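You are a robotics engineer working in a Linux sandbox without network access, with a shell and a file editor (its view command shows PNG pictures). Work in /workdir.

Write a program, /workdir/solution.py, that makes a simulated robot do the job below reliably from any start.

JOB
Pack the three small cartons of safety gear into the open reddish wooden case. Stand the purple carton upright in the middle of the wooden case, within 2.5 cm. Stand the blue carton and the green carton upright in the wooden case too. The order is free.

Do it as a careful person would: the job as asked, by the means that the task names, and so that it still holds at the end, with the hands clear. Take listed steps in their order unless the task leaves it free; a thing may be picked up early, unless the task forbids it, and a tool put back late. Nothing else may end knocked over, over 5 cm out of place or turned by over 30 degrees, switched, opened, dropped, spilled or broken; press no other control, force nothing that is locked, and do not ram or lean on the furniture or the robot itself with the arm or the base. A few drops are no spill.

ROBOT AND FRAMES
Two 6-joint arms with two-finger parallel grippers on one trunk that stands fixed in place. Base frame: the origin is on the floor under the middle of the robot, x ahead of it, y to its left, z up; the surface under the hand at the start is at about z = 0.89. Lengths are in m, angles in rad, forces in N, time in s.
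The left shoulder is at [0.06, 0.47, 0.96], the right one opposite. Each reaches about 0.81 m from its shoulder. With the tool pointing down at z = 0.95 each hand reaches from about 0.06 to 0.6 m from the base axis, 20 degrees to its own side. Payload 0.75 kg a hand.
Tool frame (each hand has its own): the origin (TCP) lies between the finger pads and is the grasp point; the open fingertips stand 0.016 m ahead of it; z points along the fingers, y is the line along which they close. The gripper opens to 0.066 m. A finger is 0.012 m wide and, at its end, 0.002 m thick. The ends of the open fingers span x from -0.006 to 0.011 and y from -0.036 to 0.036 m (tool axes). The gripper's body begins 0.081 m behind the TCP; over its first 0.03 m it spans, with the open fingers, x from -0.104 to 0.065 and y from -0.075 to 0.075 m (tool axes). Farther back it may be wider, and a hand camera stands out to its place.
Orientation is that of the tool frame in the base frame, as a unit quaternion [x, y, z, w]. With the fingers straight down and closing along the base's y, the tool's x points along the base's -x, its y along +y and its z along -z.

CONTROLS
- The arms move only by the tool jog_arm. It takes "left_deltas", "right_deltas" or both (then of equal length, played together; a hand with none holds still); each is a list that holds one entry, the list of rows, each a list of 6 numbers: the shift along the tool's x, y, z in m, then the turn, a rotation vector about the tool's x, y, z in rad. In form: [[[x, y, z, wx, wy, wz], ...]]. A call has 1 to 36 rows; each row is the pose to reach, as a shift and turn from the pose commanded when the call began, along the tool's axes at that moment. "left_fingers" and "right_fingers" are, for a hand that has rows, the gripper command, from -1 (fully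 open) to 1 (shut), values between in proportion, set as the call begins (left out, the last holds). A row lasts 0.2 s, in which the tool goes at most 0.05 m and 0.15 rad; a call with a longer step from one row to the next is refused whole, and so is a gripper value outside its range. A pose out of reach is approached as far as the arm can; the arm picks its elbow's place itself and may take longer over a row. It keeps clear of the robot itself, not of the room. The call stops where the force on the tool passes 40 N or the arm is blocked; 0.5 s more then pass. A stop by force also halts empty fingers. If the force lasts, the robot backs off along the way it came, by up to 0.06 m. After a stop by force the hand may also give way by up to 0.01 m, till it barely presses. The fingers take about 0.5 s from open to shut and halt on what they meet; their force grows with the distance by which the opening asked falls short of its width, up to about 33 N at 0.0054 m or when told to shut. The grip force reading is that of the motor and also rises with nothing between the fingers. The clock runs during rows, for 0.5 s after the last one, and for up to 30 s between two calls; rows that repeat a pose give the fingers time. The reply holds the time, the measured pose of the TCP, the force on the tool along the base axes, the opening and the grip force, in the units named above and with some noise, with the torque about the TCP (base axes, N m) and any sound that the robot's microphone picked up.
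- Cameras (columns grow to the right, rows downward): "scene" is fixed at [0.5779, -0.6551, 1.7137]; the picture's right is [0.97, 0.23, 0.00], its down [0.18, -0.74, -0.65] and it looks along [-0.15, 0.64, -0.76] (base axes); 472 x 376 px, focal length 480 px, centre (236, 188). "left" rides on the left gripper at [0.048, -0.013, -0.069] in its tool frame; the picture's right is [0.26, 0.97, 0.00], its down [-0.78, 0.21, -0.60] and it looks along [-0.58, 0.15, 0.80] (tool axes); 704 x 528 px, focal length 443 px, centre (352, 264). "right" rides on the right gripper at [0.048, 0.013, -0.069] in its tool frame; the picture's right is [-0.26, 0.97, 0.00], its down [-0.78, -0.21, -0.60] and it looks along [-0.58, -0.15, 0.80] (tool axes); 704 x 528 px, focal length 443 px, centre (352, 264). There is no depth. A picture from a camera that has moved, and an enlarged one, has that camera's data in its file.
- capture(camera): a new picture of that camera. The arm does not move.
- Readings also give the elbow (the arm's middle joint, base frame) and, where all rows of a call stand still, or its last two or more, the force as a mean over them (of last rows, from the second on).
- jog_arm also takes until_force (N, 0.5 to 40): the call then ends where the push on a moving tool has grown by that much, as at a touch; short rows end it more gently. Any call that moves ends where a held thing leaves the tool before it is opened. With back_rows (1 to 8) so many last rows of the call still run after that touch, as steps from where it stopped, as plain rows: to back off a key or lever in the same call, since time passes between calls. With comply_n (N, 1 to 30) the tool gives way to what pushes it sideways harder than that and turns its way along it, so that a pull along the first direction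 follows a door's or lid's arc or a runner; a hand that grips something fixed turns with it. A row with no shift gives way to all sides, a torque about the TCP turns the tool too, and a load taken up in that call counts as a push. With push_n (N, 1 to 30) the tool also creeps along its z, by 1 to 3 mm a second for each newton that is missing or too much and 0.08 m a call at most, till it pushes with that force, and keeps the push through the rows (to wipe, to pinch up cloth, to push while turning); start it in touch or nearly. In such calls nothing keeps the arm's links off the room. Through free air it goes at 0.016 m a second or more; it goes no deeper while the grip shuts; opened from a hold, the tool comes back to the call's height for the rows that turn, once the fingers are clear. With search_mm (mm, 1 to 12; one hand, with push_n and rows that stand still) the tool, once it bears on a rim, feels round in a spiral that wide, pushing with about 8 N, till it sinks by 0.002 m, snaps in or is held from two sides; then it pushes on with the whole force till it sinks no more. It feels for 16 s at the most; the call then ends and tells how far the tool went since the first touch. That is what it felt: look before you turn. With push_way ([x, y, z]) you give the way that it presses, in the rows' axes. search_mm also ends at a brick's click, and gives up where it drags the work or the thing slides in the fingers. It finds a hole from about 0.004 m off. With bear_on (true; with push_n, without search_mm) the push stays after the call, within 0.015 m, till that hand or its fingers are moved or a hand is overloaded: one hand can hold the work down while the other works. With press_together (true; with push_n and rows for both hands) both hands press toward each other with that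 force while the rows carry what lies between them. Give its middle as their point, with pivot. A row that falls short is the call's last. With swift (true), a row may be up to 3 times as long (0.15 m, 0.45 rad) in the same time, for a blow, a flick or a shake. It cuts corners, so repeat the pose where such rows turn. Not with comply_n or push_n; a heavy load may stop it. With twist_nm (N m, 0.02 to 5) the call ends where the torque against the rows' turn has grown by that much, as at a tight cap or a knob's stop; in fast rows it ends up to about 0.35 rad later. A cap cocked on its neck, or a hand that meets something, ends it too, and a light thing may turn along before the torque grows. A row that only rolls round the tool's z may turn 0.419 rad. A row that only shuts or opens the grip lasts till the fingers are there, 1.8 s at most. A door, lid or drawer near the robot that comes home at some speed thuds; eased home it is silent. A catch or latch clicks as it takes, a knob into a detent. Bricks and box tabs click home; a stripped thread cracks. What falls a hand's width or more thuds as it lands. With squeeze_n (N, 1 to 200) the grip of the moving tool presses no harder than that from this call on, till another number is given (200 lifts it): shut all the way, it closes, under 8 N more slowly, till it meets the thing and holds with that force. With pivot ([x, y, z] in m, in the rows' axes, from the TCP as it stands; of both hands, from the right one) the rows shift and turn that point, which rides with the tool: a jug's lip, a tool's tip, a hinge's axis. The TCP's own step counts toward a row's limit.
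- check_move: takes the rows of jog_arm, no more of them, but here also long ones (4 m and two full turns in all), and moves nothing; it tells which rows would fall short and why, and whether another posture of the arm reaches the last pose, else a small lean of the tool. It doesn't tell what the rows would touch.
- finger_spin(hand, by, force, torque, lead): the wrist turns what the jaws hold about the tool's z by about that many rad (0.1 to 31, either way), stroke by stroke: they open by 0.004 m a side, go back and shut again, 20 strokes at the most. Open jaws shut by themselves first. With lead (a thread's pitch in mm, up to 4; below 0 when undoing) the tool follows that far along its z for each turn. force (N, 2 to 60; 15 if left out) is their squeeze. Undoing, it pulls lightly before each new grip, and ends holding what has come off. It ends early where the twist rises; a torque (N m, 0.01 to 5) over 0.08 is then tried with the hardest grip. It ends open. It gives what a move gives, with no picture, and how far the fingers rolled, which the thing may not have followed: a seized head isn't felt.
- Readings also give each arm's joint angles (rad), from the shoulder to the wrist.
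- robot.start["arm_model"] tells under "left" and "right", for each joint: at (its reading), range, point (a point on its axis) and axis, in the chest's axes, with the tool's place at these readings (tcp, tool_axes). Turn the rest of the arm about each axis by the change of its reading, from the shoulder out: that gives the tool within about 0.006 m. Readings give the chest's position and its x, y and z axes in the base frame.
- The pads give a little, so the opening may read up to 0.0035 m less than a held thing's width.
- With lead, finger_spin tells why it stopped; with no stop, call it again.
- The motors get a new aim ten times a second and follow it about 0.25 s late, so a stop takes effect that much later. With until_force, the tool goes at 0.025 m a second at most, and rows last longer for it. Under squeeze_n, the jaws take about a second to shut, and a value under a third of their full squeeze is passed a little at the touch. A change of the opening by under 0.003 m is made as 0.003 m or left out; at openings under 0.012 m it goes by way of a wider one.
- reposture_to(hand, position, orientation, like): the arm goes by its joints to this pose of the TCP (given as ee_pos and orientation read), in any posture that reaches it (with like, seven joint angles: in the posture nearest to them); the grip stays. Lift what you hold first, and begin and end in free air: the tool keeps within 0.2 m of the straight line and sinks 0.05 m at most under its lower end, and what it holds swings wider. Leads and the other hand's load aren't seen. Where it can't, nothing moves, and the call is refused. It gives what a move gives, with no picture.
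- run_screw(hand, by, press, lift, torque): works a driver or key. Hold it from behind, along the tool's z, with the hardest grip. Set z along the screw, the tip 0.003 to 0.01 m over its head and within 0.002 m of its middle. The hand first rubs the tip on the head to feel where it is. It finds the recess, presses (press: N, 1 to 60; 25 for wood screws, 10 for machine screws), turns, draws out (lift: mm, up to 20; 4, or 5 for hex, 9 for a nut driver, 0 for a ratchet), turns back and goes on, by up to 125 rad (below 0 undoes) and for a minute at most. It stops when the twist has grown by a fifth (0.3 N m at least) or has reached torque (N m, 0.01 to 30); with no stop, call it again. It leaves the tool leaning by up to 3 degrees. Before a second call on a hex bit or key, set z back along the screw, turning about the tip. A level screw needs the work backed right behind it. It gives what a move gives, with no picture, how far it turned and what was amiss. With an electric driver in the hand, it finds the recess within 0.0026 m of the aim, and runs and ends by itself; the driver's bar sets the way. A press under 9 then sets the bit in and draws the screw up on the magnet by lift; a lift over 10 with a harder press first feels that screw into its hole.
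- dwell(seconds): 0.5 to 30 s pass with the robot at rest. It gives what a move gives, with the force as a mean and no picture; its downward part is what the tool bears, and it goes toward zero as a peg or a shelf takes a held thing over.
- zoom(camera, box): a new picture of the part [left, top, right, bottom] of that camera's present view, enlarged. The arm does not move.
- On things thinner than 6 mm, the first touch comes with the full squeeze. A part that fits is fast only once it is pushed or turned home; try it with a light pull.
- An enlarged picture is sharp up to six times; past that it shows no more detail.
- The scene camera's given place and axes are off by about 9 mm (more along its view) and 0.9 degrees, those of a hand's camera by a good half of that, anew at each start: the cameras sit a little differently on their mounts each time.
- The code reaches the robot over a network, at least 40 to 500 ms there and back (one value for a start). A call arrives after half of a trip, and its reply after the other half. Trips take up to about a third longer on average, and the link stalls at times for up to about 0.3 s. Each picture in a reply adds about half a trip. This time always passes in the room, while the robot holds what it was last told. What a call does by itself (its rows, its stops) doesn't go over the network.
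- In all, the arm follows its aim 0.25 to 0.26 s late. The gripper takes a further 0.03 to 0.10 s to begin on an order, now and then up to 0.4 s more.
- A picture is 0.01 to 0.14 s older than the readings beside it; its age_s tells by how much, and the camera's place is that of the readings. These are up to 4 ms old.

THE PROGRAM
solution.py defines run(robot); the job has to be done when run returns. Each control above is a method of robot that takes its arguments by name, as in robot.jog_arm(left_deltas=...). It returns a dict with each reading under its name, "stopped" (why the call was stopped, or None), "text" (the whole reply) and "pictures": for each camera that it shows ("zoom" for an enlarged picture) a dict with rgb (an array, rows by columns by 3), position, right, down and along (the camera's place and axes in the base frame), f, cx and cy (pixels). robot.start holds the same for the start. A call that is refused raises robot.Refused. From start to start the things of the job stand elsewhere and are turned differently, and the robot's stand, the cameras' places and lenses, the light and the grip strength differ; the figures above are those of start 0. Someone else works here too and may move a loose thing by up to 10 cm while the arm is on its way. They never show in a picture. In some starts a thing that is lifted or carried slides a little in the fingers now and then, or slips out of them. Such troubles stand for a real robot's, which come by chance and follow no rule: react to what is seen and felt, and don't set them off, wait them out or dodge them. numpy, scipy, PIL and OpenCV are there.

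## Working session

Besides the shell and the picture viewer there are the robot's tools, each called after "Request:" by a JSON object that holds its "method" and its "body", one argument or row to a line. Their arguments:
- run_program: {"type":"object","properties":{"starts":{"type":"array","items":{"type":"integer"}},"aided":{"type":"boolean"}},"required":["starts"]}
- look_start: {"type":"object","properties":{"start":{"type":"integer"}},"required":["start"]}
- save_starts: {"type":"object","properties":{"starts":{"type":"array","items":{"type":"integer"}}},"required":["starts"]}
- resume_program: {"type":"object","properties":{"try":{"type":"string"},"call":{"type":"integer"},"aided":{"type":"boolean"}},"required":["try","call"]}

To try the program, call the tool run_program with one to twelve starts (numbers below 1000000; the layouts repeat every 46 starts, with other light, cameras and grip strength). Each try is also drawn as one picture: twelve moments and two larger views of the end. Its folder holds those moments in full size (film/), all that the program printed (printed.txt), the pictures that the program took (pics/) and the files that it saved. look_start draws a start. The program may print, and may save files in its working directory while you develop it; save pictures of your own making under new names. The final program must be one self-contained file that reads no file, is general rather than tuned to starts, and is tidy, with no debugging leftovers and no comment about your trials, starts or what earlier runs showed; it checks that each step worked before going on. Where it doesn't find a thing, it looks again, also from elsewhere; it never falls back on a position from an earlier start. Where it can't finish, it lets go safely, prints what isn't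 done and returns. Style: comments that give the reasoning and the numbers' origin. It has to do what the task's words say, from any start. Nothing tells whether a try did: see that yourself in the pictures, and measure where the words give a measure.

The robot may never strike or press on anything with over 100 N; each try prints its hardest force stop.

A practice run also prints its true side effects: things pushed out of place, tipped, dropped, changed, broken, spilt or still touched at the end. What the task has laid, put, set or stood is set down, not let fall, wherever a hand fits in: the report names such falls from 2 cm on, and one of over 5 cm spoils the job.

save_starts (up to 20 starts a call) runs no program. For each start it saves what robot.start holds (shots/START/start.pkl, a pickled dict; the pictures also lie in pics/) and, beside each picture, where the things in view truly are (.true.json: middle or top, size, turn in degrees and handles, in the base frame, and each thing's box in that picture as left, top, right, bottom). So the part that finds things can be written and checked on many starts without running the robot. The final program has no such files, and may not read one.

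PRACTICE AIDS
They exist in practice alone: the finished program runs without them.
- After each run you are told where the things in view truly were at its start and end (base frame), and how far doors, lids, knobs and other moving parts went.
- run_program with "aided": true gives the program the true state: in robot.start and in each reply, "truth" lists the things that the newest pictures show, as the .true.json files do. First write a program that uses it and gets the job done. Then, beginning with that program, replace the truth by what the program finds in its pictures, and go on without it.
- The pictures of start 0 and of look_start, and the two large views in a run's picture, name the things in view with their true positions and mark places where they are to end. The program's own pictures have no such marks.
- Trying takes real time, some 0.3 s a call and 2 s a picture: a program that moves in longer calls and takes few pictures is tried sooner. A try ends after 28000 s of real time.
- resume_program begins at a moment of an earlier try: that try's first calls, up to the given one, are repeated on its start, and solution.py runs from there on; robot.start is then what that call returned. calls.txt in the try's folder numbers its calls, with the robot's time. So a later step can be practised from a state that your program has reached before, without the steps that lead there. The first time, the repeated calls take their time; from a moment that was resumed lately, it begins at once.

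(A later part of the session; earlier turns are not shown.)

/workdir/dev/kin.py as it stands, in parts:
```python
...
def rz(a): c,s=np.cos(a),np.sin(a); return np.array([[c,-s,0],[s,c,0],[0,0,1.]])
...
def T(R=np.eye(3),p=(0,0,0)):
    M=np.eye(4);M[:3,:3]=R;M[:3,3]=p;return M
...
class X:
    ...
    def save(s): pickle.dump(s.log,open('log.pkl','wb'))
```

```bash
cd /workdir; head -40 runs/005_start0/printed.txt; ls runs/005_start0/pics | grep png | tr '\n' ' '; cat runs/005_start0/calls.txt | head -8 | cut -c1-200; cat > dev/mont.py <<'E'
import sys,glob
from PIL import Image,ImageDraw
def mont(files,out,w=4,size=(469,352)):
    n=len(files);im=Image.new('RGB',(size[0]*w,size[1]*((n+w-1)//w)))
    for k,f in enumerate(files):
        a=Image.open(f).convert('RGB');a.thumbnail(size) if a.size[0]>size[0] or a.size[1]>size[1] else None
        ImageDraw.Draw(a).text((5,5),f.split('/')[-1],fill='cyan');im.paste(a,(size[0]*(k%w),size[1]*(k//w)))
    im.save(out)
if __name__=='__main__': mont(sys.argv[3:],sys.argv[1],int(sys.argv[2]))
E
python3 dev/mont.py dev/a.png 4 runs/005_start0/pics/*zoom*.png;python3 dev/mont.py dev/b.png 4 runs/005_start0/pics/*right*.png
```

```text
left t 2.2 stop None read-cmd [ 2.2 -2.8 -4.4  0.6  0.6  0.3] F [11.0, -12.8, 9.0] open 0.066 0.1 dq [-0.   1.1 -0.5 -0.1  0.3 -0.2] []
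t: 2.2
left_ee_pos: [0.3022, 0.1972, 1.1156]
left_orientation: [-0.003, 1.0, 0.005, -0.005]
left_ft_force: [11.0, -12.8, 9.0]
left_wrist_torque: [0.39, 0.24, 0.05]
left_opening: 0.066
left_grip_force: 0.1
left_joint angles: [0.845, 0.047, 0.0, 1.328, 0.002, 1.784, 0.848]
left_elbow: [0.1089, 0.4151, 1.2571]
right_ee_pos: [0.3239, -0.2652, 1.0824]
right_orientation: [-0.001, 1.0, -0.003, -0.004]
right_ft_force: [2.0, 1.6, 2.9]
right_wrist_torque: [-0.17, 0.28, -0.02]
right_opening: 0.066
right_grip_force: 0.0
right_joint angles: [0.66, -0.077, 0.0, 1.587, 0.0, 1.641, 0.658]
right_elbow: [0.0889, -0.4481, 1.2641]
left joints allow a turn about the tool's z of: [3.84, -2.094]
chest position: [0.0, -0.0001, 0.96]
chest axes: [[1.0, 0.0, 0.0], [0.0, 1.0, 0.0], [0.0, 0.0, 1.0]]
dict_keys(['stopped', 'text', 't', 'left_ee_pos', 'left_orientation', 'left_ft_force', 'left_wrist_torque', 'left_opening', 'left_grip_force', 'left_joint angles', 'left_elbow', 'right_ee_pos', 'right_orientation', 'right_ft_force', 'right_wrist_torque', 'right_opening', 'right_grip_force', 'right_joint angles', 'right_elbow', "left joints allow a turn about the tool's z of", 'chest position', 'chest axes', 'truth', 'pictures'])
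left t 5.5 stop None read-cmd [ 4.3  1.7 -2.7 -1.   0.3  0.1] F [11.0, -1.4, 6.9] open 0.066 0.0 dq [ 1.2  0.9 -0.2 -1.  -0.4  0.9] []
right t 6.5 stop None read-cmd [-1.1 -1.6 -1.5  0.1 -0.2  0.1] F [-8.1, -8.1, -9.8] open 0.066 0.0 dq [-0.  -0.6  0.9  0.  -0.6 -0.1] []
taken dict_keys(['stopped', 'text', 'taken', 'truth', 'pictures'])
right t 8.3 stop None read-cmd [-3.9 -1.1  2.3 -0.2  0.1 -0. ] F [-14.4, -8.9, -6.5] open 0.066 0.1 dq [ 0.2 -0.6  0.4 -0.1  0.4  0.2] []
right t 12.9 stop None read-cmd [-1.4 -0.7  1.9  0.2 -0.2 -0.2] F [-15.7, -10.9, -9.7] open 0.066 0.1 dq [ 0.  -0.6  0.4 -0.  -0.1  0.2] []
right t 16.8 stop None read-cmd [  3.8   1.8 -14.3  -1.4   1.1  -0. ] F [14.6, 16.4, 6.2] open 0.066 0.1 dq [-0.1  1.9 -0.6  0.2  0.5 -0.4] []
right t 18.8 stop None read-cmd [  1.9   2.6 -12.8  -0.8   1.4  -0. ] F [14.8, 11.1, 4.2] open 0.066 0.1 dq [ 0.1  1.5 -0.5 -0.1  0.6  0.2] []
right t 20.9 stop None read-cmd [-2.9  1.5  0.1 -0.3  0.3  0.4] F [-25.1, -14.9, -7.3] open 0.066 0.1 dq [ 0.2 -0.2  0.3  0.3  0.3 -0.4] []
right t 23.0 stop None read-cmd [  6.2   1.8 -13.3  -0.8   1.3  -0.4] F [18.5, 9.7, 0.5] open 0.066 0.0 dq [-0.1  2.1 -1.3 -0.3  0.7  0.3] []
right t 26.2 stop None read-cmd [  4.8   2.  -12.2  -0.9   1.1  -0.2] F [17.0, 9.0, 1.4] open 0.066 0.1 dq [ 0.2  1.8 -0.5 -0.4 -0.2  0.4] []
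right t 31.1 stop None read-cmd [ 2.1  4.5 -6.6 -0.3  0.8  0.1] F [12.7, 9.3, 4.0] open 0.066 0.1 dq [ 0.1  1.3 -0.5  0.4 -0.1  0.1] []
right t 34.1 stop None read-cmd [-2.3 -0.9  1.9 -0.  -0.5 -0.2] F [-12.0, -8.2, -10.7] open 0.066 0.1 dq [ 0.3 -0.6  0.4 -0.3 -0.1  0.3] []
1.95 times; it has an f, cx and cy of its own {'position': array([ 0.5779, -0.6551,  1.7137]), 'right': array([0.9727, 0.2323, 0.    ]), 'down': array([ 0.1758, -0.736 , -0.6538]), 'along': array([-0.1518,  0.6359, -0.7567]), 'f': 935.2, 'cx': 408.4, 'cy': 175.3, 'age_s': 0.125, 'rgb': (376, 472, 3)}
right t 35.2 stop None read-cmd [-2.4 -0.8  2.4  0.1 -0.3 -0.1] F [-11.1, -8.0, -11.6] open 0.05 0.0 dq [ 0.2 -0.5  0.2 -0.2  0.1  0.3] []
right t 36.1 stop None read-cmd [-2.3 -0.7  2.8  0.1 -0.3 -0.2] F [-7.8, -4.5, -6.1] open 0.033 0.0 dq [ 0.2 -0.5  0.2 -0.1  0.1  0.3] []
right t 37.1 stop None read-cmd [-2.2 -0.7  2.9  0.1 -0.3 -0.2] F [-9.0, -5.4, -6.4] open 0.0 25.7 dq [ 0.1 -0.5  0.1  0.   0.1  0.3] []
right t 38.4 stop None read-cmd [-2.1 -0.6  3.   0.2 -0.2 -0.2] F [-9.6, -7.2, -8.4] open 0.0656 0.0 dq [ 0.1 -0.5  0.1  0.1  0.1  0.3] []
right hand would fall short: row 1 (row 1: joint 5 at its end (1 is at the shoulder); short by 0.376 m and 0.0 rad; no clear posture reaches the last pose from here)
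000_left.png 000_right.png 000_scene.png 005_right.png 007_right.png 008_zoom.png 011_right.png 012_zoom.png 014_right.png 015_zoom.png 018_right.png 019_zoom.png 021_right.png 022_zoom.png 024_right.png 025_zoom.png 028_right.png 029_zoom.png 031_right.png 032_zoom.png 035_right.png 036_zoom.png 038_right.png 040_right.png 043_right.png 045_right.png 1 2.2 s jog_arm
2 5.5 s jog_arm
3 6.5 s jog_arm
4 6.5 s capture
5 8.3 s jog_arm
6 8.4 s capture
7 8.5 s zoom
8 12.9 s jog_arm
```

View /workdir/dev/a.png

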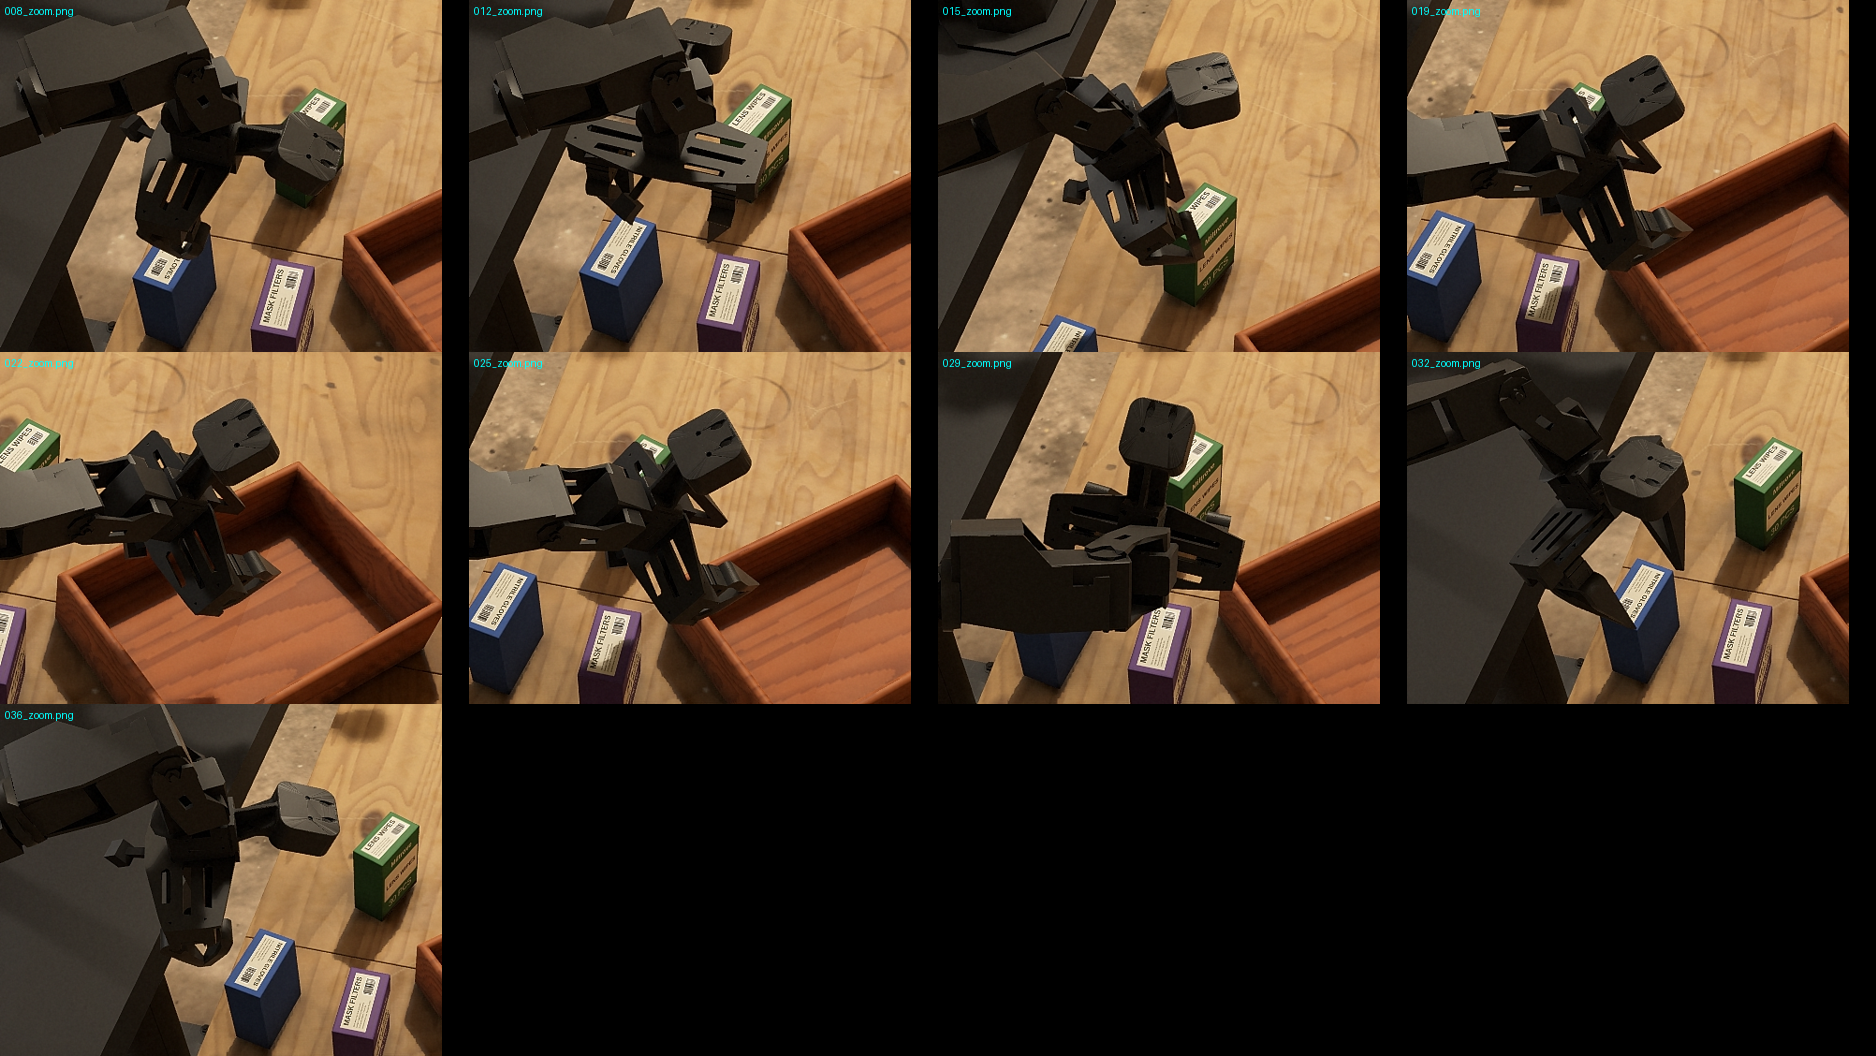

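View /workdir/dev/b.png

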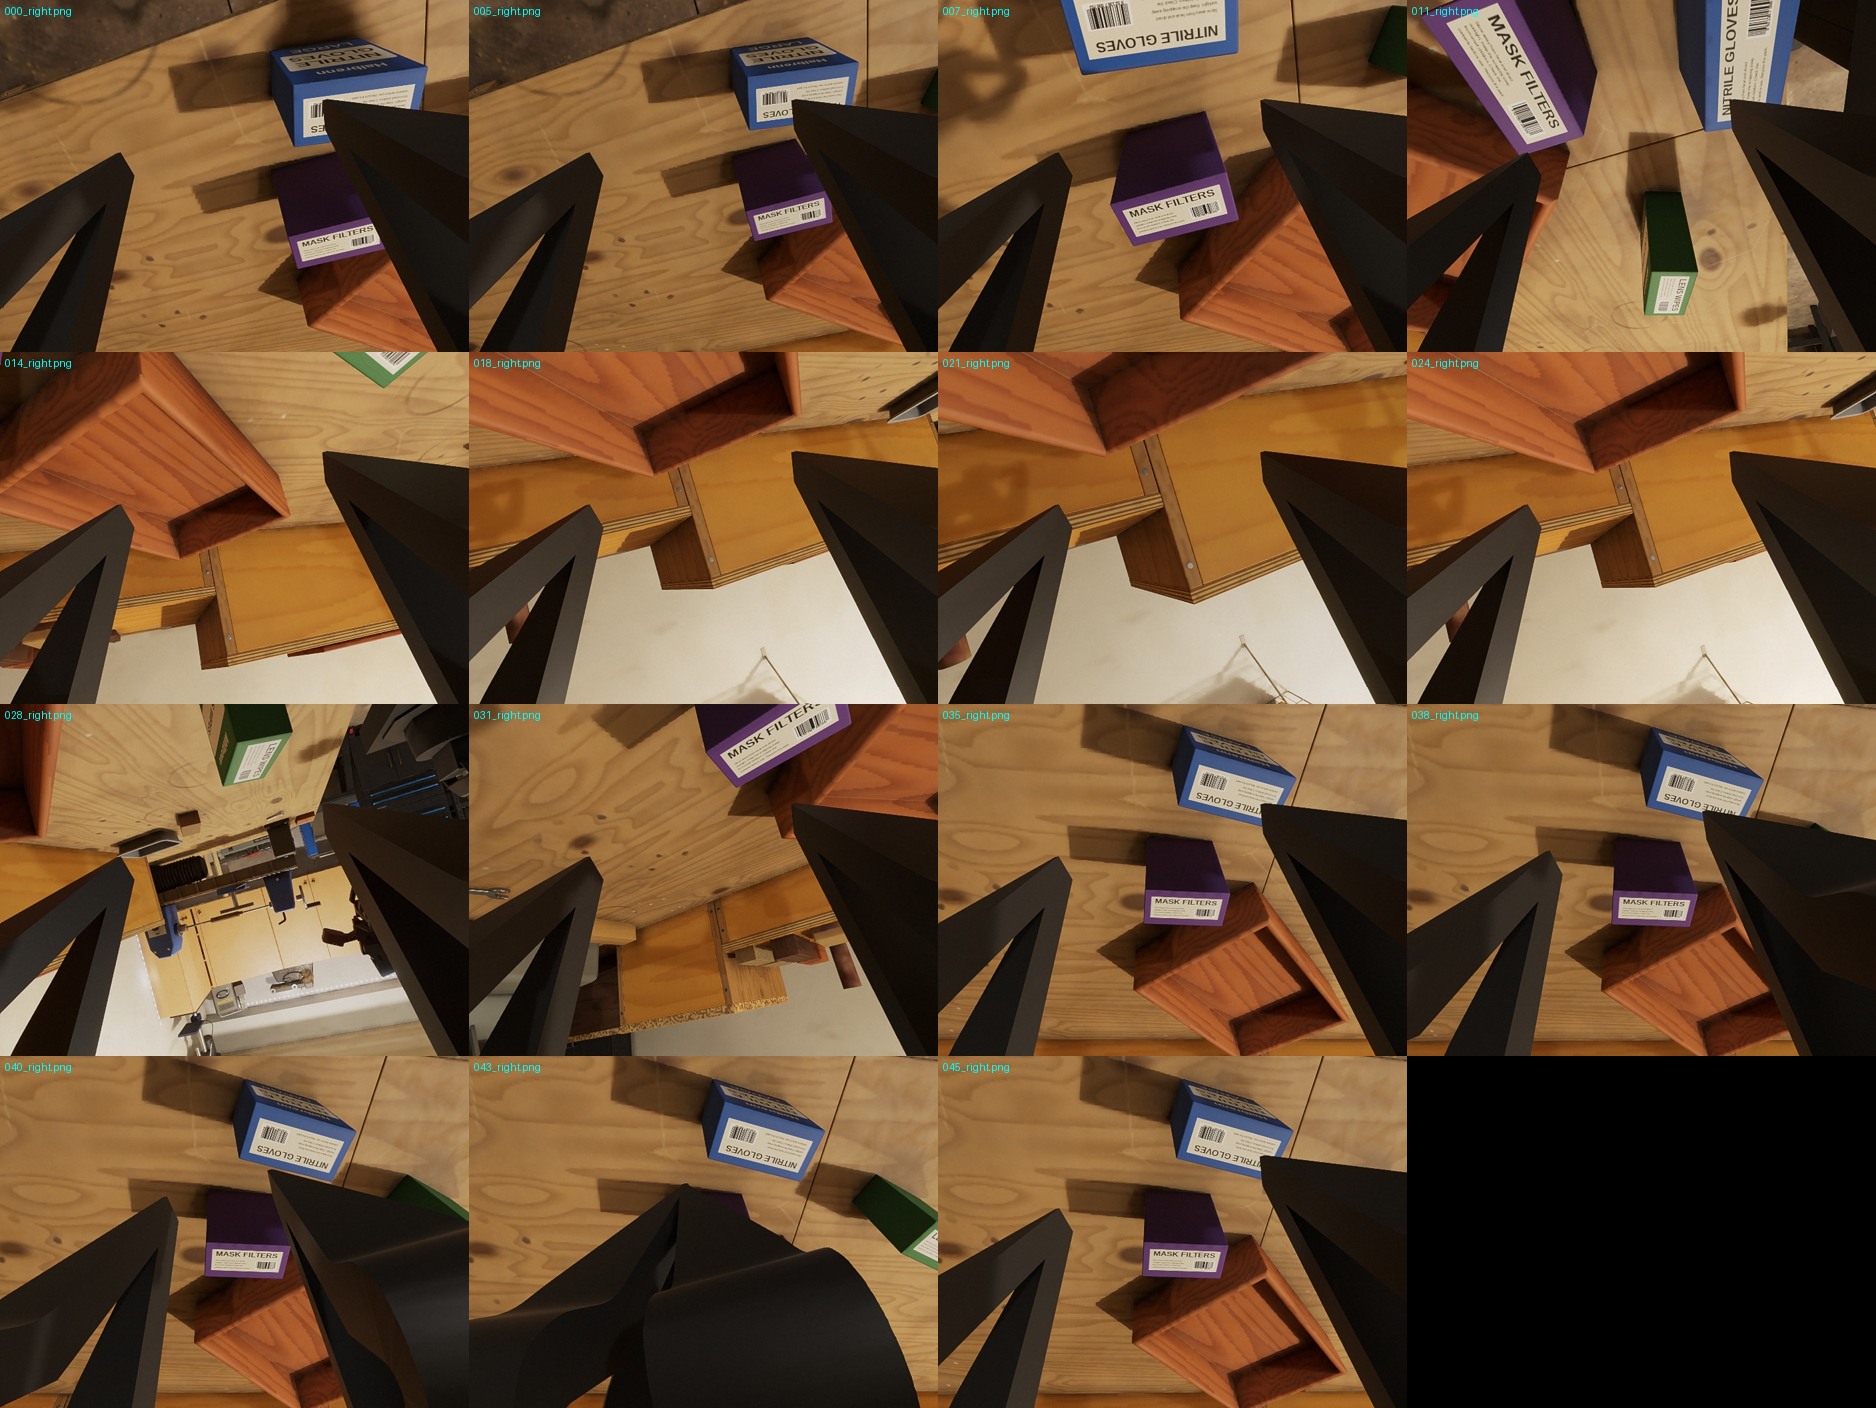

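```bash
cd /workdir; cat > dev/col.py <<'E'
import sys;sys.path.insert(0,'dev')
from kin import *
import json,cv2
from scipy.optimize import least_squares
import itertools
NAMES={'box of mask filters':'purple','box of nitrile gloves':'blue','box of lens wipes':'green','cherry box':'case'}
def truth(s):
    o={}
    for c in ('scene','left','right'):
        for x in json.load(open(f'shots/{s}/pics/000_{c}.true.json'))['things']:
            if x['name'] in NAMES and 'centre' in x: o[NAMES[x['name']]]=x
    return o
SG=np.array(list(itertools.product((-.5,.5),repeat=3)))
def corners(x): return (SG*x['size'])@rz(np.radians(x['yaw'])).T+x['centre']
def camT(p): return T(np.c_[p['right'],p['down'],p['along']],p['position'])
def proj(p,C,P):
    v=(P-C[:3,3])@C[:3,:3];return v[:,:2]/v[:,2:]*p['f']+[p['cx'],p['cy']]
def ex(v): return T(Ro.from_rotvec(v[3:]).as_matrix(),v[:3])
def boxcam(p,things):
    H,W=p['rgb'].shape[:2]
    def res(v):
        r=list(v[:3]/.01)+list(v[3:]/.03)
        for x in things:
            if 'size' in x and 'centre' in x and 'box' in x and x['name'] in NAMES:
                u=proj(p,camT(p)@ex(v),corners(x));b=np.r_[u.min(0),u.max(0)]
                for k in range(4):
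                    if 0<x['box'][k]<(W,H)[k%2]: r.append((b[k]-x['box'][k])/.6)
        return r
    o=least_squares(res,np.zeros(6),x_scale=.01);return o.x,np.abs(o.fun[6:]).max() if len(o.fun)>6 else 0
if __name__=='__main__':
  out=[]
  for s in range(46):
    d=pickle.load(open(f'shots/{s}/start.pkl','rb'));p=d['pictures']['scene']
    th=json.load(open(f'shots/{s}/pics/000_scene.true.json'))['things']
    v,e=boxcam(p,th);C=camT(p)@ex(v)
    im=p['rgb'].astype(float);line=f'{s} {(v[:3]*1000).round()} {np.degrees(v[3:]).round(1)} {e:.1f} '
    hsv=cv2.cvtColor((cv2.GaussianBlur(im,(0,0),1)/255).astype(np.float32),cv2.COLOR_RGB2HSV)
    for n,x in truth(s).items():
        m=np.zeros(im.shape[:2],np.uint8);cv2.fillConvexPoly(m,cv2.convexHull(proj(p,C,corners(x)).astype(np.int32)),1);m=cv2.erode(m,np.ones((5,5)))>0
        h=hsv[m];h=h[h[:,1]>.3]
        if n!='case': h=h[(h[:,0]>60)&(h[:,0]<345)]
        if len(h): line+=f"| {n[0]} H{np.percentile(h[:,0],[10,50,90]).round().astype(int)} S{np.median(h[:,1]):.2f}"
    h=hsv.reshape(-1,3);h=h[(h[:,1]>.35)&(h[:,2]>.3)&(h[:,0]>22)&(h[:,0]<60)]
    print(line,'| bench',np.percentile(h[:,0],[10,50,90]).round(),np.median(h[:,1]).round(2))
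E
python3 dev/col.py
```

```text
0 [12. -8. -1.] [-0.6  0.4  0.7] 5.5 | p H[323 340 344] S0.51| b H[222 225 229] S0.37| g H[71 88 94] S0.66| c H[15 20 21] S0.73 | bench [29. 32. 34.] 0.52
1 [5. 4. 1.] [-0.4  0.7 -1.3] 1.2 | p H[299 307 323] S0.43| b H[221 222 227] S0.53| g H[ 85 101 103] S0.56| c H[20 23 24] S0.73 | bench [28. 32. 39.] 0.58
2 [ 2. -2.  2.] [-0.2  0.7 -0.6] 0.8 | p H[290 303 307] S0.42| b H[220 221 226] S0.52| g H[ 88 100 107] S0.56| c H[19 21 22] S0.75 | bench [28. 31. 33.] 0.62
3 [-17. -46.  -6.] [-2.3  0.3 -1. ] 13.2 | p H[330 334 339] S0.58| b H[224 225 230] S0.38| g H[68 80 88] S0.51| c H[14 19 21] S0.74 | bench [28. 29. 31.] 0.56
4 [ -2. -21.  -7.] [-0.4  0.3 -1.1] 1.3 | p H[314 335 342] S0.53| b H[225 228 232] S0.41| g H[73 78 84] S0.66| c H[13 18 20] S0.80 | bench [26. 29. 32.] 0.55
5 [ -1.   0. -10.] [-1.7 -0.2 -0.5] 1.7 | p H[305 331 341] S0.46| b H[220 221 227] S0.48| g H[75 82 95] S0.70| c H[18 20 22] S0.73 | bench [31. 33. 38.] 0.55
6 [ -4. -19. -12.] [ 0.1  0.4 -0.6] 2.0 | p H[302 330 342] S0.50| b H[222 223 227] S0.45| g H[80 85 94] S0.66| c H[14 19 20] S0.69 | bench [28. 31. 34.] 0.52
7 [ -6. -30.   6.] [-1.7  0.6 -0.3] 8.5 | p H[315 342 344] S0.50| b H[219 220 222] S0.42| g H[ 67  85 100] S0.60| c H[15 22 24] S0.68 | bench [25. 34. 39.] 0.47
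8 [2. 1. 3.] [-0.1 -0.2  0.7] 0.7 | p H[320 338 343] S0.50| b H[220 224 230] S0.44| g H[71 82 87] S0.67 | bench [31. 33. 37.] 0.5
9 [  4.  -1. -13.] [-0.8 -0.7 -0.6] 0.8 | p H[314 318 336] S0.45| b H[222 223 226] S0.44| g H[84 90 92] S0.60 | bench [27. 31. 36.] 0.59
10 [-13. -30.  -5.] [-1.4  0.2 -1. ] 21.4 | p H[277 316 336] S0.47| b H[221 222 228] S0.45| g H[74 80 99] S0.68| c H[16 20 21] S0.62 | bench [28. 32. 34.] 0.51
11 [-4. 28. -5.] [ 1.3 -0.   0.9] 4.4 | p H[276 281 314] S0.47| b H[221 223 231] S0.50| g H[ 80 108 110] S0.53| c H[20 22 24] S0.73 | bench [29. 33. 39.] 0.61
12 [ 3.  0. -7.] [-1.1  0.3 -0.3] 1.1 | p H[301 310 330] S0.49| b H[223 226 231] S0.37| g H[70 75 93] S0.70| c H[16 19 20] S0.65 | bench [29. 31. 34.] 0.5
13 [ -0.   0. -15.] [-0.8  0.1 -0. ] 1.8 | p H[305 327 341] S0.43| b H[222 224 226] S0.52| g H[ 69  85 106] S0.53| c H[18 21 22] S0.72 | bench [29. 32. 34.] 0.57
14 [ -6.  -2. -19.] [-0.5 -0.   0.6] 1.8 | p H[316 339 343] S0.51| b H[219 220 226] S0.41| g H[71 77 86] S0.70| c H[16 21 24] S0.65 | bench [28. 34. 38.] 0.53
15 [ 18.  -8. -20.] [-0.4 -0.6  1.7] 10.4 | p H[325 337 341] S0.55| b H[221 225 230] S0.36| g H[64 75 87] S0.66| c H[13 18 22] S0.87 | bench [29. 31. 35.] 0.55
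16 [10. -3. -3.] [-0.1 -0.3 -0.3] 1.9 | p H[290 297 326] S0.42| b H[221 222 224] S0.57| g H[ 97  99 109] S0.55| c H[20 21 22] S0.74 | bench [29. 32. 35.] 0.57
17 [ -50.   50. -156.] [ 2.8  4.3 -4.3] 10.2 | p H[304 313 336] S0.41| b H[221 222 228] S0.53| g H[85 96 97] S0.59| c H[20 24 39] S0.75 | bench [25. 34. 41.] 0.59
18 [ -9. -10. -14.] [-0.  -0.5 -0.6] 2.4 | p H[300 330 341] S0.51| b H[226 227 235] S0.42| g H[69 78 94] S0.66| c H[15 18 20] S0.71 | bench [26. 28. 31.] 0.5
19 [ 2. -9. 11.] [-0.  -1.   0.2] 1.1 | p H[306 314 333] S0.44| b H[221 223 225] S0.36| g H[ 74  80 104] S0.67 | bench [28. 33. 38.] 0.47
20 [ -4. -10. -31.] [ 0.3 -0.2  0.5] 3.3 | p H[289 292 317] S0.44| b H[222 226 233] S0.48| g H[ 70 101 113] S0.45| c H[19 21 22] S0.74 | bench [29. 32. 34.] 0.57
21 [ -2.   1. -11.] [-0.4  1.6  0.2] 4.5 | p H[311 326 341] S0.49| b H[220 222 228] S0.42| g H[67 77 97] S0.69 | bench [27. 33. 38.] 0.5
22 [-0.  1.  2.] [ 0.3 -0.1  1. ] 1.9 | p H[294 297 327] S0.42| b H[220 222 225] S0.56| g H[ 97 102 110] S0.56| c H[20 21 23] S0.74 | bench [28. 32. 35.] 0.58
23 [ -5. -12. -11.] [0.2 0.5 0.1] 1.2 | p H[319 332 343] S0.49| b H[220 223 225] S0.52| g H[ 78  98 100] S0.57| c H[16 20 22] S0.72 | bench [29. 32. 35.] 0.55
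24 [  6.  -4. -10.] [-1.6  0.3  0.6] 1.7 | p H[315 335 342] S0.50| b H[220 222 226] S0.41| g H[78 83 91] S0.67| c H[16 19 23] S0.78 | bench [29. 33. 36.] 0.54
25 [  4.  -2. -16.] [-0.4  0.  -0.6] 1.8 | p H[298 303 334] S0.40| b H[221 221 224] S0.55| g H[ 94  99 101] S0.58| c H[20 22 23] S0.75 | bench [30. 35. 38.] 0.54
26 [ 0. -9. -2.] [ 0.2  0.1 -0.4] 1.9 | p H[321 327 336] S0.47| b H[222 224 228] S0.51| g H[ 88  94 105] S0.59| c H[19 21 22] S0.76 | bench [29. 31. 34.] 0.6
27 [ 7.  1. -5.] [-0.  -0.2 -0.5] 1.5 | p H[309 338 342] S0.52| b H[222 223 229] S0.42| g H[71 78 96] S0.67| c H[15 18 22] S0.78 | bench [26. 31. 35.] 0.52
28 [ 4. -7. -4.] [-1.3  0.7 -0.4] 1.4 | p H[317 322 340] S0.52| b H[218 220 224] S0.44| g H[71 76 80] S0.73| c H[15 20 24] S0.69 | bench [24. 33. 39.] 0.52
29 [ 7. -6. -7.] [-0.5 -0.2  0.3] 1.0 | p H[311 313 333] S0.44| b H[222 223 225] S0.50| g H[ 81  92 102] S0.58| c H[20 21 23] S0.78 | bench [28. 31. 36.] 0.62
30 [ 12. -11.   2.] [-1.7 -0.2 -0.1] 5.4 | p H[ 82 298 329] S0.38| b H[224 225 230] S0.46| g H[ 70  94 102] S0.53| c H[17 20 21] S0.72 | bench [29. 31. 34.] 0.57
31 [ -1.   3. -15.] [-0.3  0.   0.7] 1.2 | p H[302 317 336] S0.51| b H[223 226 230] S0.37| g H[67 76 98] S0.67| c H[15 20 22] S0.60 | bench [27. 31. 36.] 0.49
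32 [ -1.  -6. -11.] [-0.2  0.4 -0. ] 1.9 | p H[319 337 341] S0.50| b H[223 226 234] S0.43| g H[64 83 96] S0.57| c H[16 20 23] S0.63 | bench [27. 33. 37.] 0.47
33 [ -2. -13. -19.] [-1.1 -1.   0.4] 6.4 | p H[330 339 343] S0.54| b H[220 224 231] S0.44| g H[65 78 93] S0.69| c H[14 20 22] S0.76 | bench [29. 33. 37.] 0.51
34 [  1. -42.   8.] [-3.4 -0.6 -0.4] 20.7 | p H[315 325 335] S0.50| b H[223 225 227] S0.33| g H[ 70  96 102] S0.44| c H[17 19 22] S0.66 | bench [28. 32. 35.] 0.48
35 [ 1. -5. 12.] [-1.7  0.5  0. ] 3.0 | p H[299 312 322] S0.42| b H[220 221 223] S0.56| g H[ 85  97 107] S0.52| c H[20 22 24] S0.75 | bench [27. 32. 36.] 0.59
36 [-2. -0. 10.] [0.5 0.2 0. ] 2.2 | p H[295 307 311] S0.43| b H[222 224 228] S0.50| g H[ 65  88 107] S0.50| c H[19 21 22] S0.75 | bench [28. 31. 34.] 0.62
37 [  2.  -7. -23.] [0.1 0.3 0.8] 0.7 | p H[309 314 319] S0.46| b H[220 223 228] S0.50| g H[83 97 99] S0.58 | bench [27. 30. 32.] 0.65
38 [ -9. -12.  -0.] [-1.5  0.8 -0.2] 1.1 | p H[297 330 341] S0.48| b H[221 222 225] S0.46| g H[ 69  87 102] S0.65| c H[16 20 22] S0.65 | bench [30. 33. 35.] 0.49
39 [-2.  4. 20.] [ 0.1  0.5 -0.2] 1.2 | p H[317 324 340] S0.46| b H[219 224 226] S0.33| g H[79 83 96] S0.69| c H[17 23 25] S0.61 | bench [25. 35. 40.] 0.49
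40 [-1. -6.  6.] [-0.3 -0.1 -0. ] 3.2 | p H[304 307 327] S0.43| b H[221 222 235] S0.54| g H[ 81  99 100] S0.58| c H[19 20 21] S0.77 | bench [29. 32. 34.] 0.59
41 [10. -3.  3.] [0.9 0.3 0.2] 3.4 | p H[292 300 331] S0.44| b H[105 223 224] S0.58| g H[ 80  96 107] S0.52| c H[18 20 21] S0.76 | bench [27. 30. 32.] 0.59
42 [ -2.  -3. -12.] [-0.2 -0.1  0.6] 1.8 | p H[278 280 284] S0.47| b H[222 222 223] S0.65| g H[ 72 100 108] S0.51| c H[19 20 22] S0.73 | bench [30. 33. 37.] 0.58
43 [-2. -2. -4.] [-0.   0.2  0.5] 1.1 | p H[318 334 345] S0.48| b H[220 221 226] S0.39| g H[ 77  85 103] S0.63 | bench [29. 35. 39.] 0.49
44 [-3. -1. 14.] [0.1 0.7 0.7] 1.1 | p H[300 303 327] S0.41| b H[221 222 226] S0.54| g H[ 86 102 103] S0.58| c H[20 21 23] S0.76 | bench [30. 33. 38.] 0.59
45 [ -7. -11. -27.] [-0.8 -0.2  0. ] 2.9 | p H[286 292 321] S0.43| b H[218 221 225] S0.50| g H[ 68  98 111] S0.50| c H[21 22 23] S0.73 | bench [23. 34. 37.] 0.57
```

```bash
cd /workdir; cat > dev/feat.py <<'E'
import numpy as np,cv2,sys
from PIL import Image
fs=['shots/4/pics/000_scene.png','shots/11/pics/000_scene.png','shots/39/pics/000_scene.png','shots/42/pics/000_scene.png','shots/13/pics/000_left.png','shots/11/pics/000_right.png','runs/005_start0/pics/011_right.png','runs/005_start0/pics/014_right.png']
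rows=[]
for f in fs:
    a=np.array(Image.open(f).convert('RGB')).astype(np.float32);a=cv2.resize(a,(472,354),interpolation=cv2.INTER_AREA)
    b=cv2.GaussianBlur(a,(0,0),.7);L=np.log(b+6)
    u=L[...,0]-L[...,1];v=L[...,2]-L[...,1]
    c=lambda x:cv2.applyColorMap(np.clip(x*255,0,255).astype(np.uint8),cv2.COLORMAP_TURBO)[...,::-1]
    rows.append(np.hstack([a.astype(np.uint8),c((u+.25*v+.2)/1.0)]))
Image.fromarray(np.vstack([np.hstack(rows[i:i+2]) for i in range(0,8,2)])).save('dev/a.png')
E
python3 dev/feat.py
```

```text
(no output)
```

View /workdir/dev/a.png

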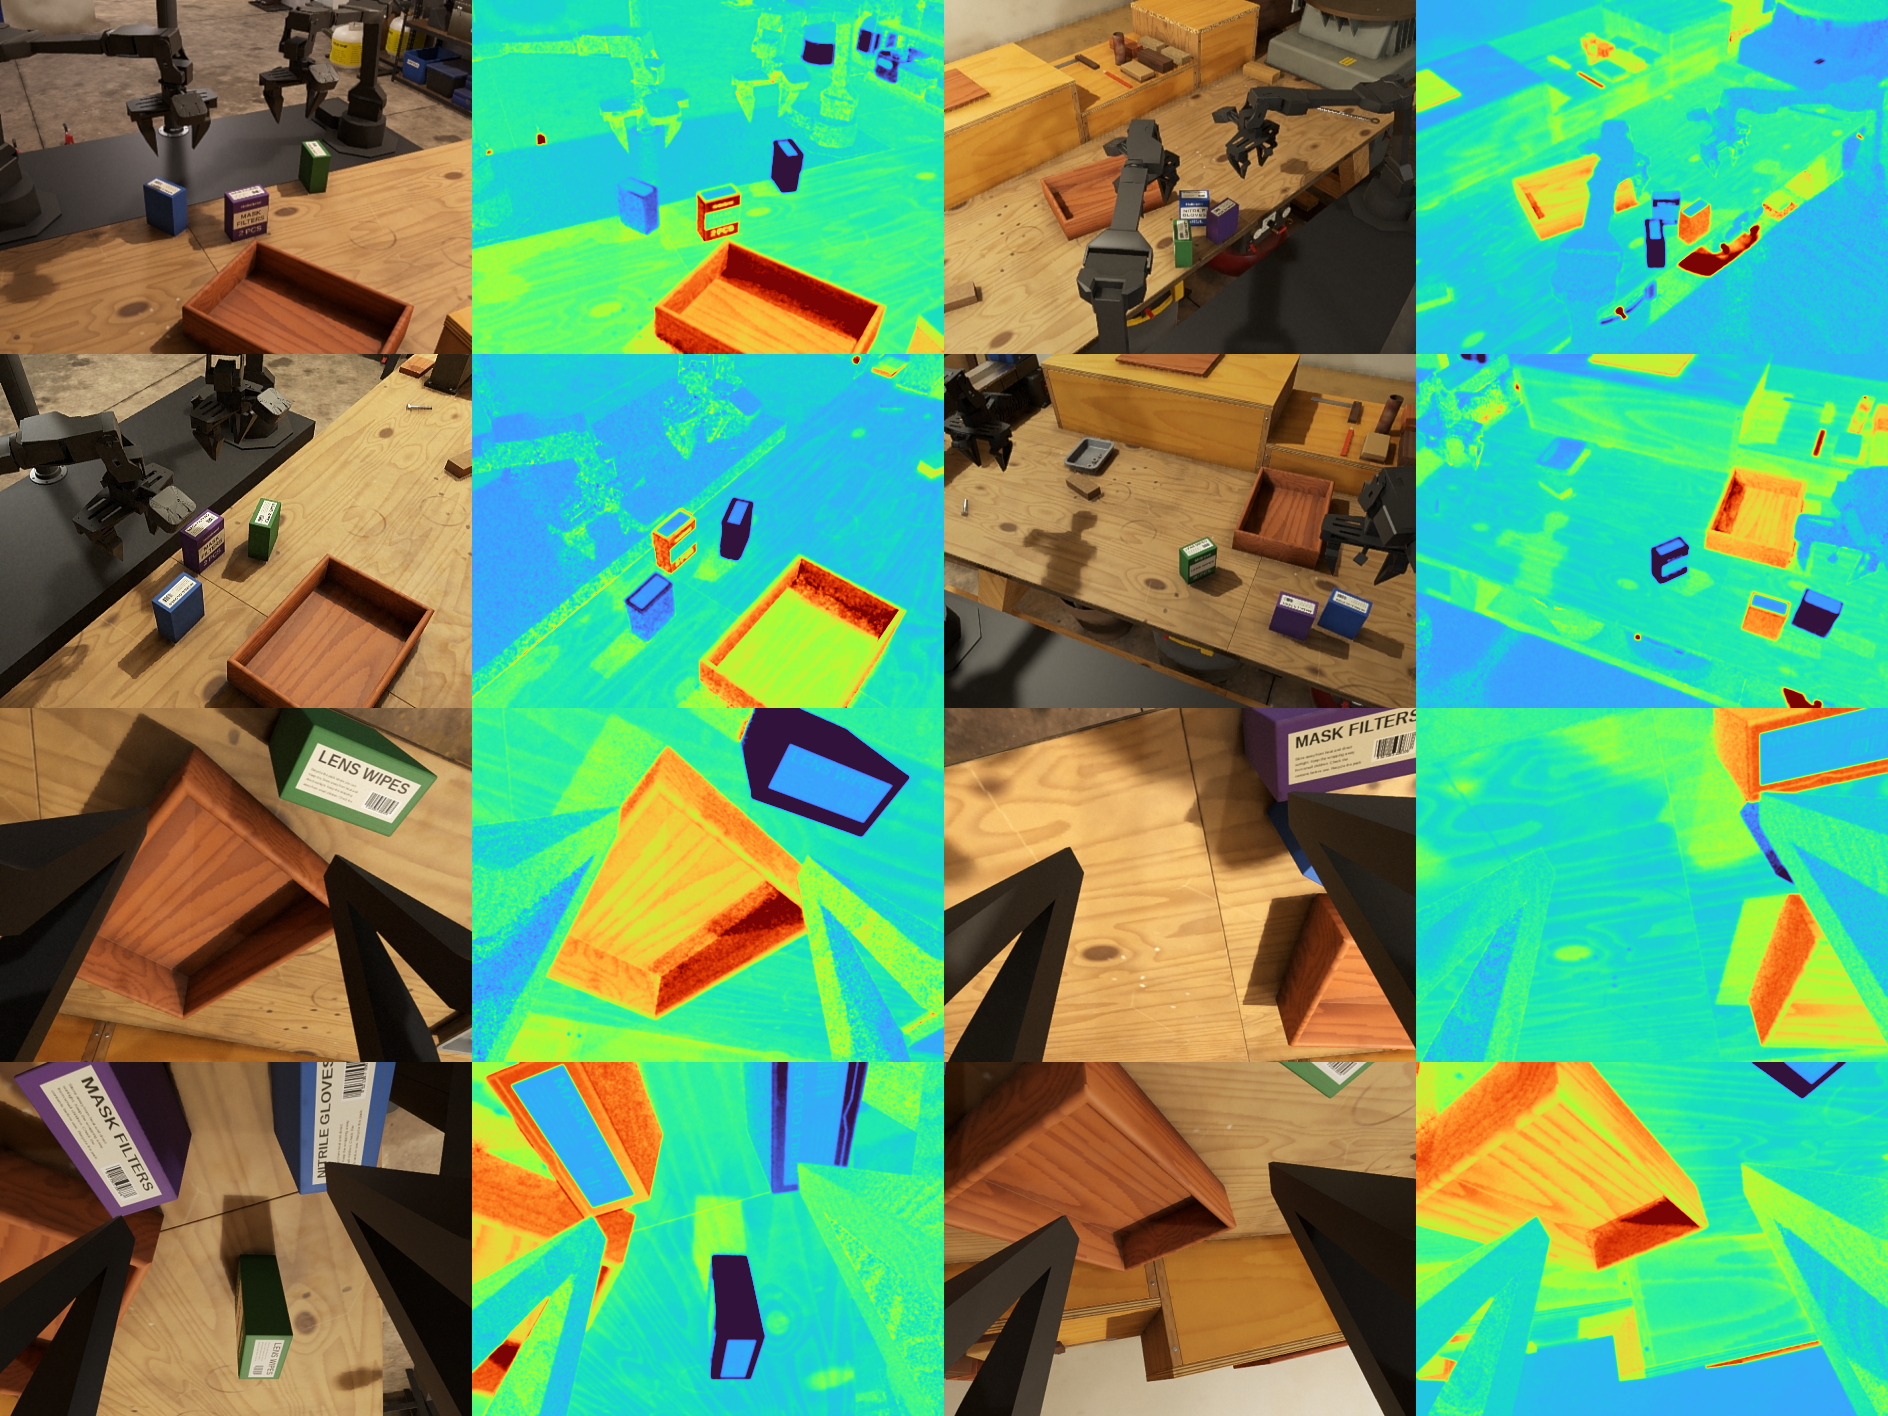

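```bash
cd /workdir; python3 -c "import matplotlib; print(matplotlib.__version__)"; cat > dev/scat.py <<'E'
import sys;sys.path.insert(0,'dev')
from col import *
from PIL import Image
W=900;can=np.full((W,2*W,3),255,np.uint8)
COL={'purple':(160,0,200),'blue':(0,60,255),'green':(0,170,0),'case':(220,0,0),'bg':(120,120,120)}
rng=np.random.default_rng(0);D={k:[] for k in COL}
for s in range(46):
    d=pickle.load(open(f'shots/{s}/start.pkl','rb'));p=d['pictures']['scene']
    th=json.load(open(f'shots/{s}/pics/000_scene.true.json'))['things']
    v,e=boxcam(p,th);C=camT(p)@ex(v);tr=truth(s)
    if e>3.5 or 'case' not in tr: continue
    L=np.log(cv2.GaussianBlur(p['rgb'].astype(float),(0,0),.7)+6)
    F=np.dstack([L[...,0]-L[...,1],L[...,2]-L[...,1],L.mean(2)])
    M={}
    for n,x in tr.items():
        m=np.zeros(L.shape[:2],np.uint8);cv2.fillConvexPoly(m,cv2.convexHull(proj(p,C,corners(x)).astype(np.int32)),1);M[n]=m
    al=sum(M.values())
    for n,m in M.items():
        k=(cv2.erode(m,np.ones((7,7)))>0)&(al==1);D[n].append(rng.permutation(F[k])[:300])
    k=(cv2.dilate(al,np.ones((7,7)))==0)&(cv2.dilate(al,np.ones((71,71)))>0);D['bg'].append(rng.permutation(F[k])[:1500])
for n in ['bg','case','purple','blue','green']:
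    f=np.vstack(D[n]);x=((f[:,0]+1)*W/2.5).astype(int).clip(0,W-1);y=((1.1-f[:,1])*W/2.5).astype(int).clip(0,W-1);can[y,x]=COL[n]
    y=((6-f[:,2])*W/4.5).astype(int).clip(0,W-1);x=((f[:,0]+.25*f[:,1]+1)*W/2.5).astype(int).clip(0,W-1);can[y,x+W]=COL[n]
for t in np.arange(-1,1.5,.5):
    x=int((t+1)*W/2.5);y=int((1.1-t)*W/2.5);cv2.line(can,(x,0),(x,W),(200,200,200));cv2.line(can,(x+W,0),(x+W,W),(200,200,200));cv2.line(can,(0,y),(W,y),(200,200,200));cv2.putText(can,str(t),(x,15),0,.5,(0,0,0));cv2.putText(can,str(t),(x+W,15),0,.5,(0,0,0));cv2.putText(can,str(t),(0,y),0,.5,(0,0,0))
Image.fromarray(can).save('dev/a.png')
E
python3 dev/scat.py
```

```text
Traceback (most recent call last):
  File "<string>", line 1, in <module>
    import matplotlib; print(matplotlib.__version__)
    ^^^^^^^^^^^^^^^^^
ModuleNotFoundError: No module named 'matplotlib'
```

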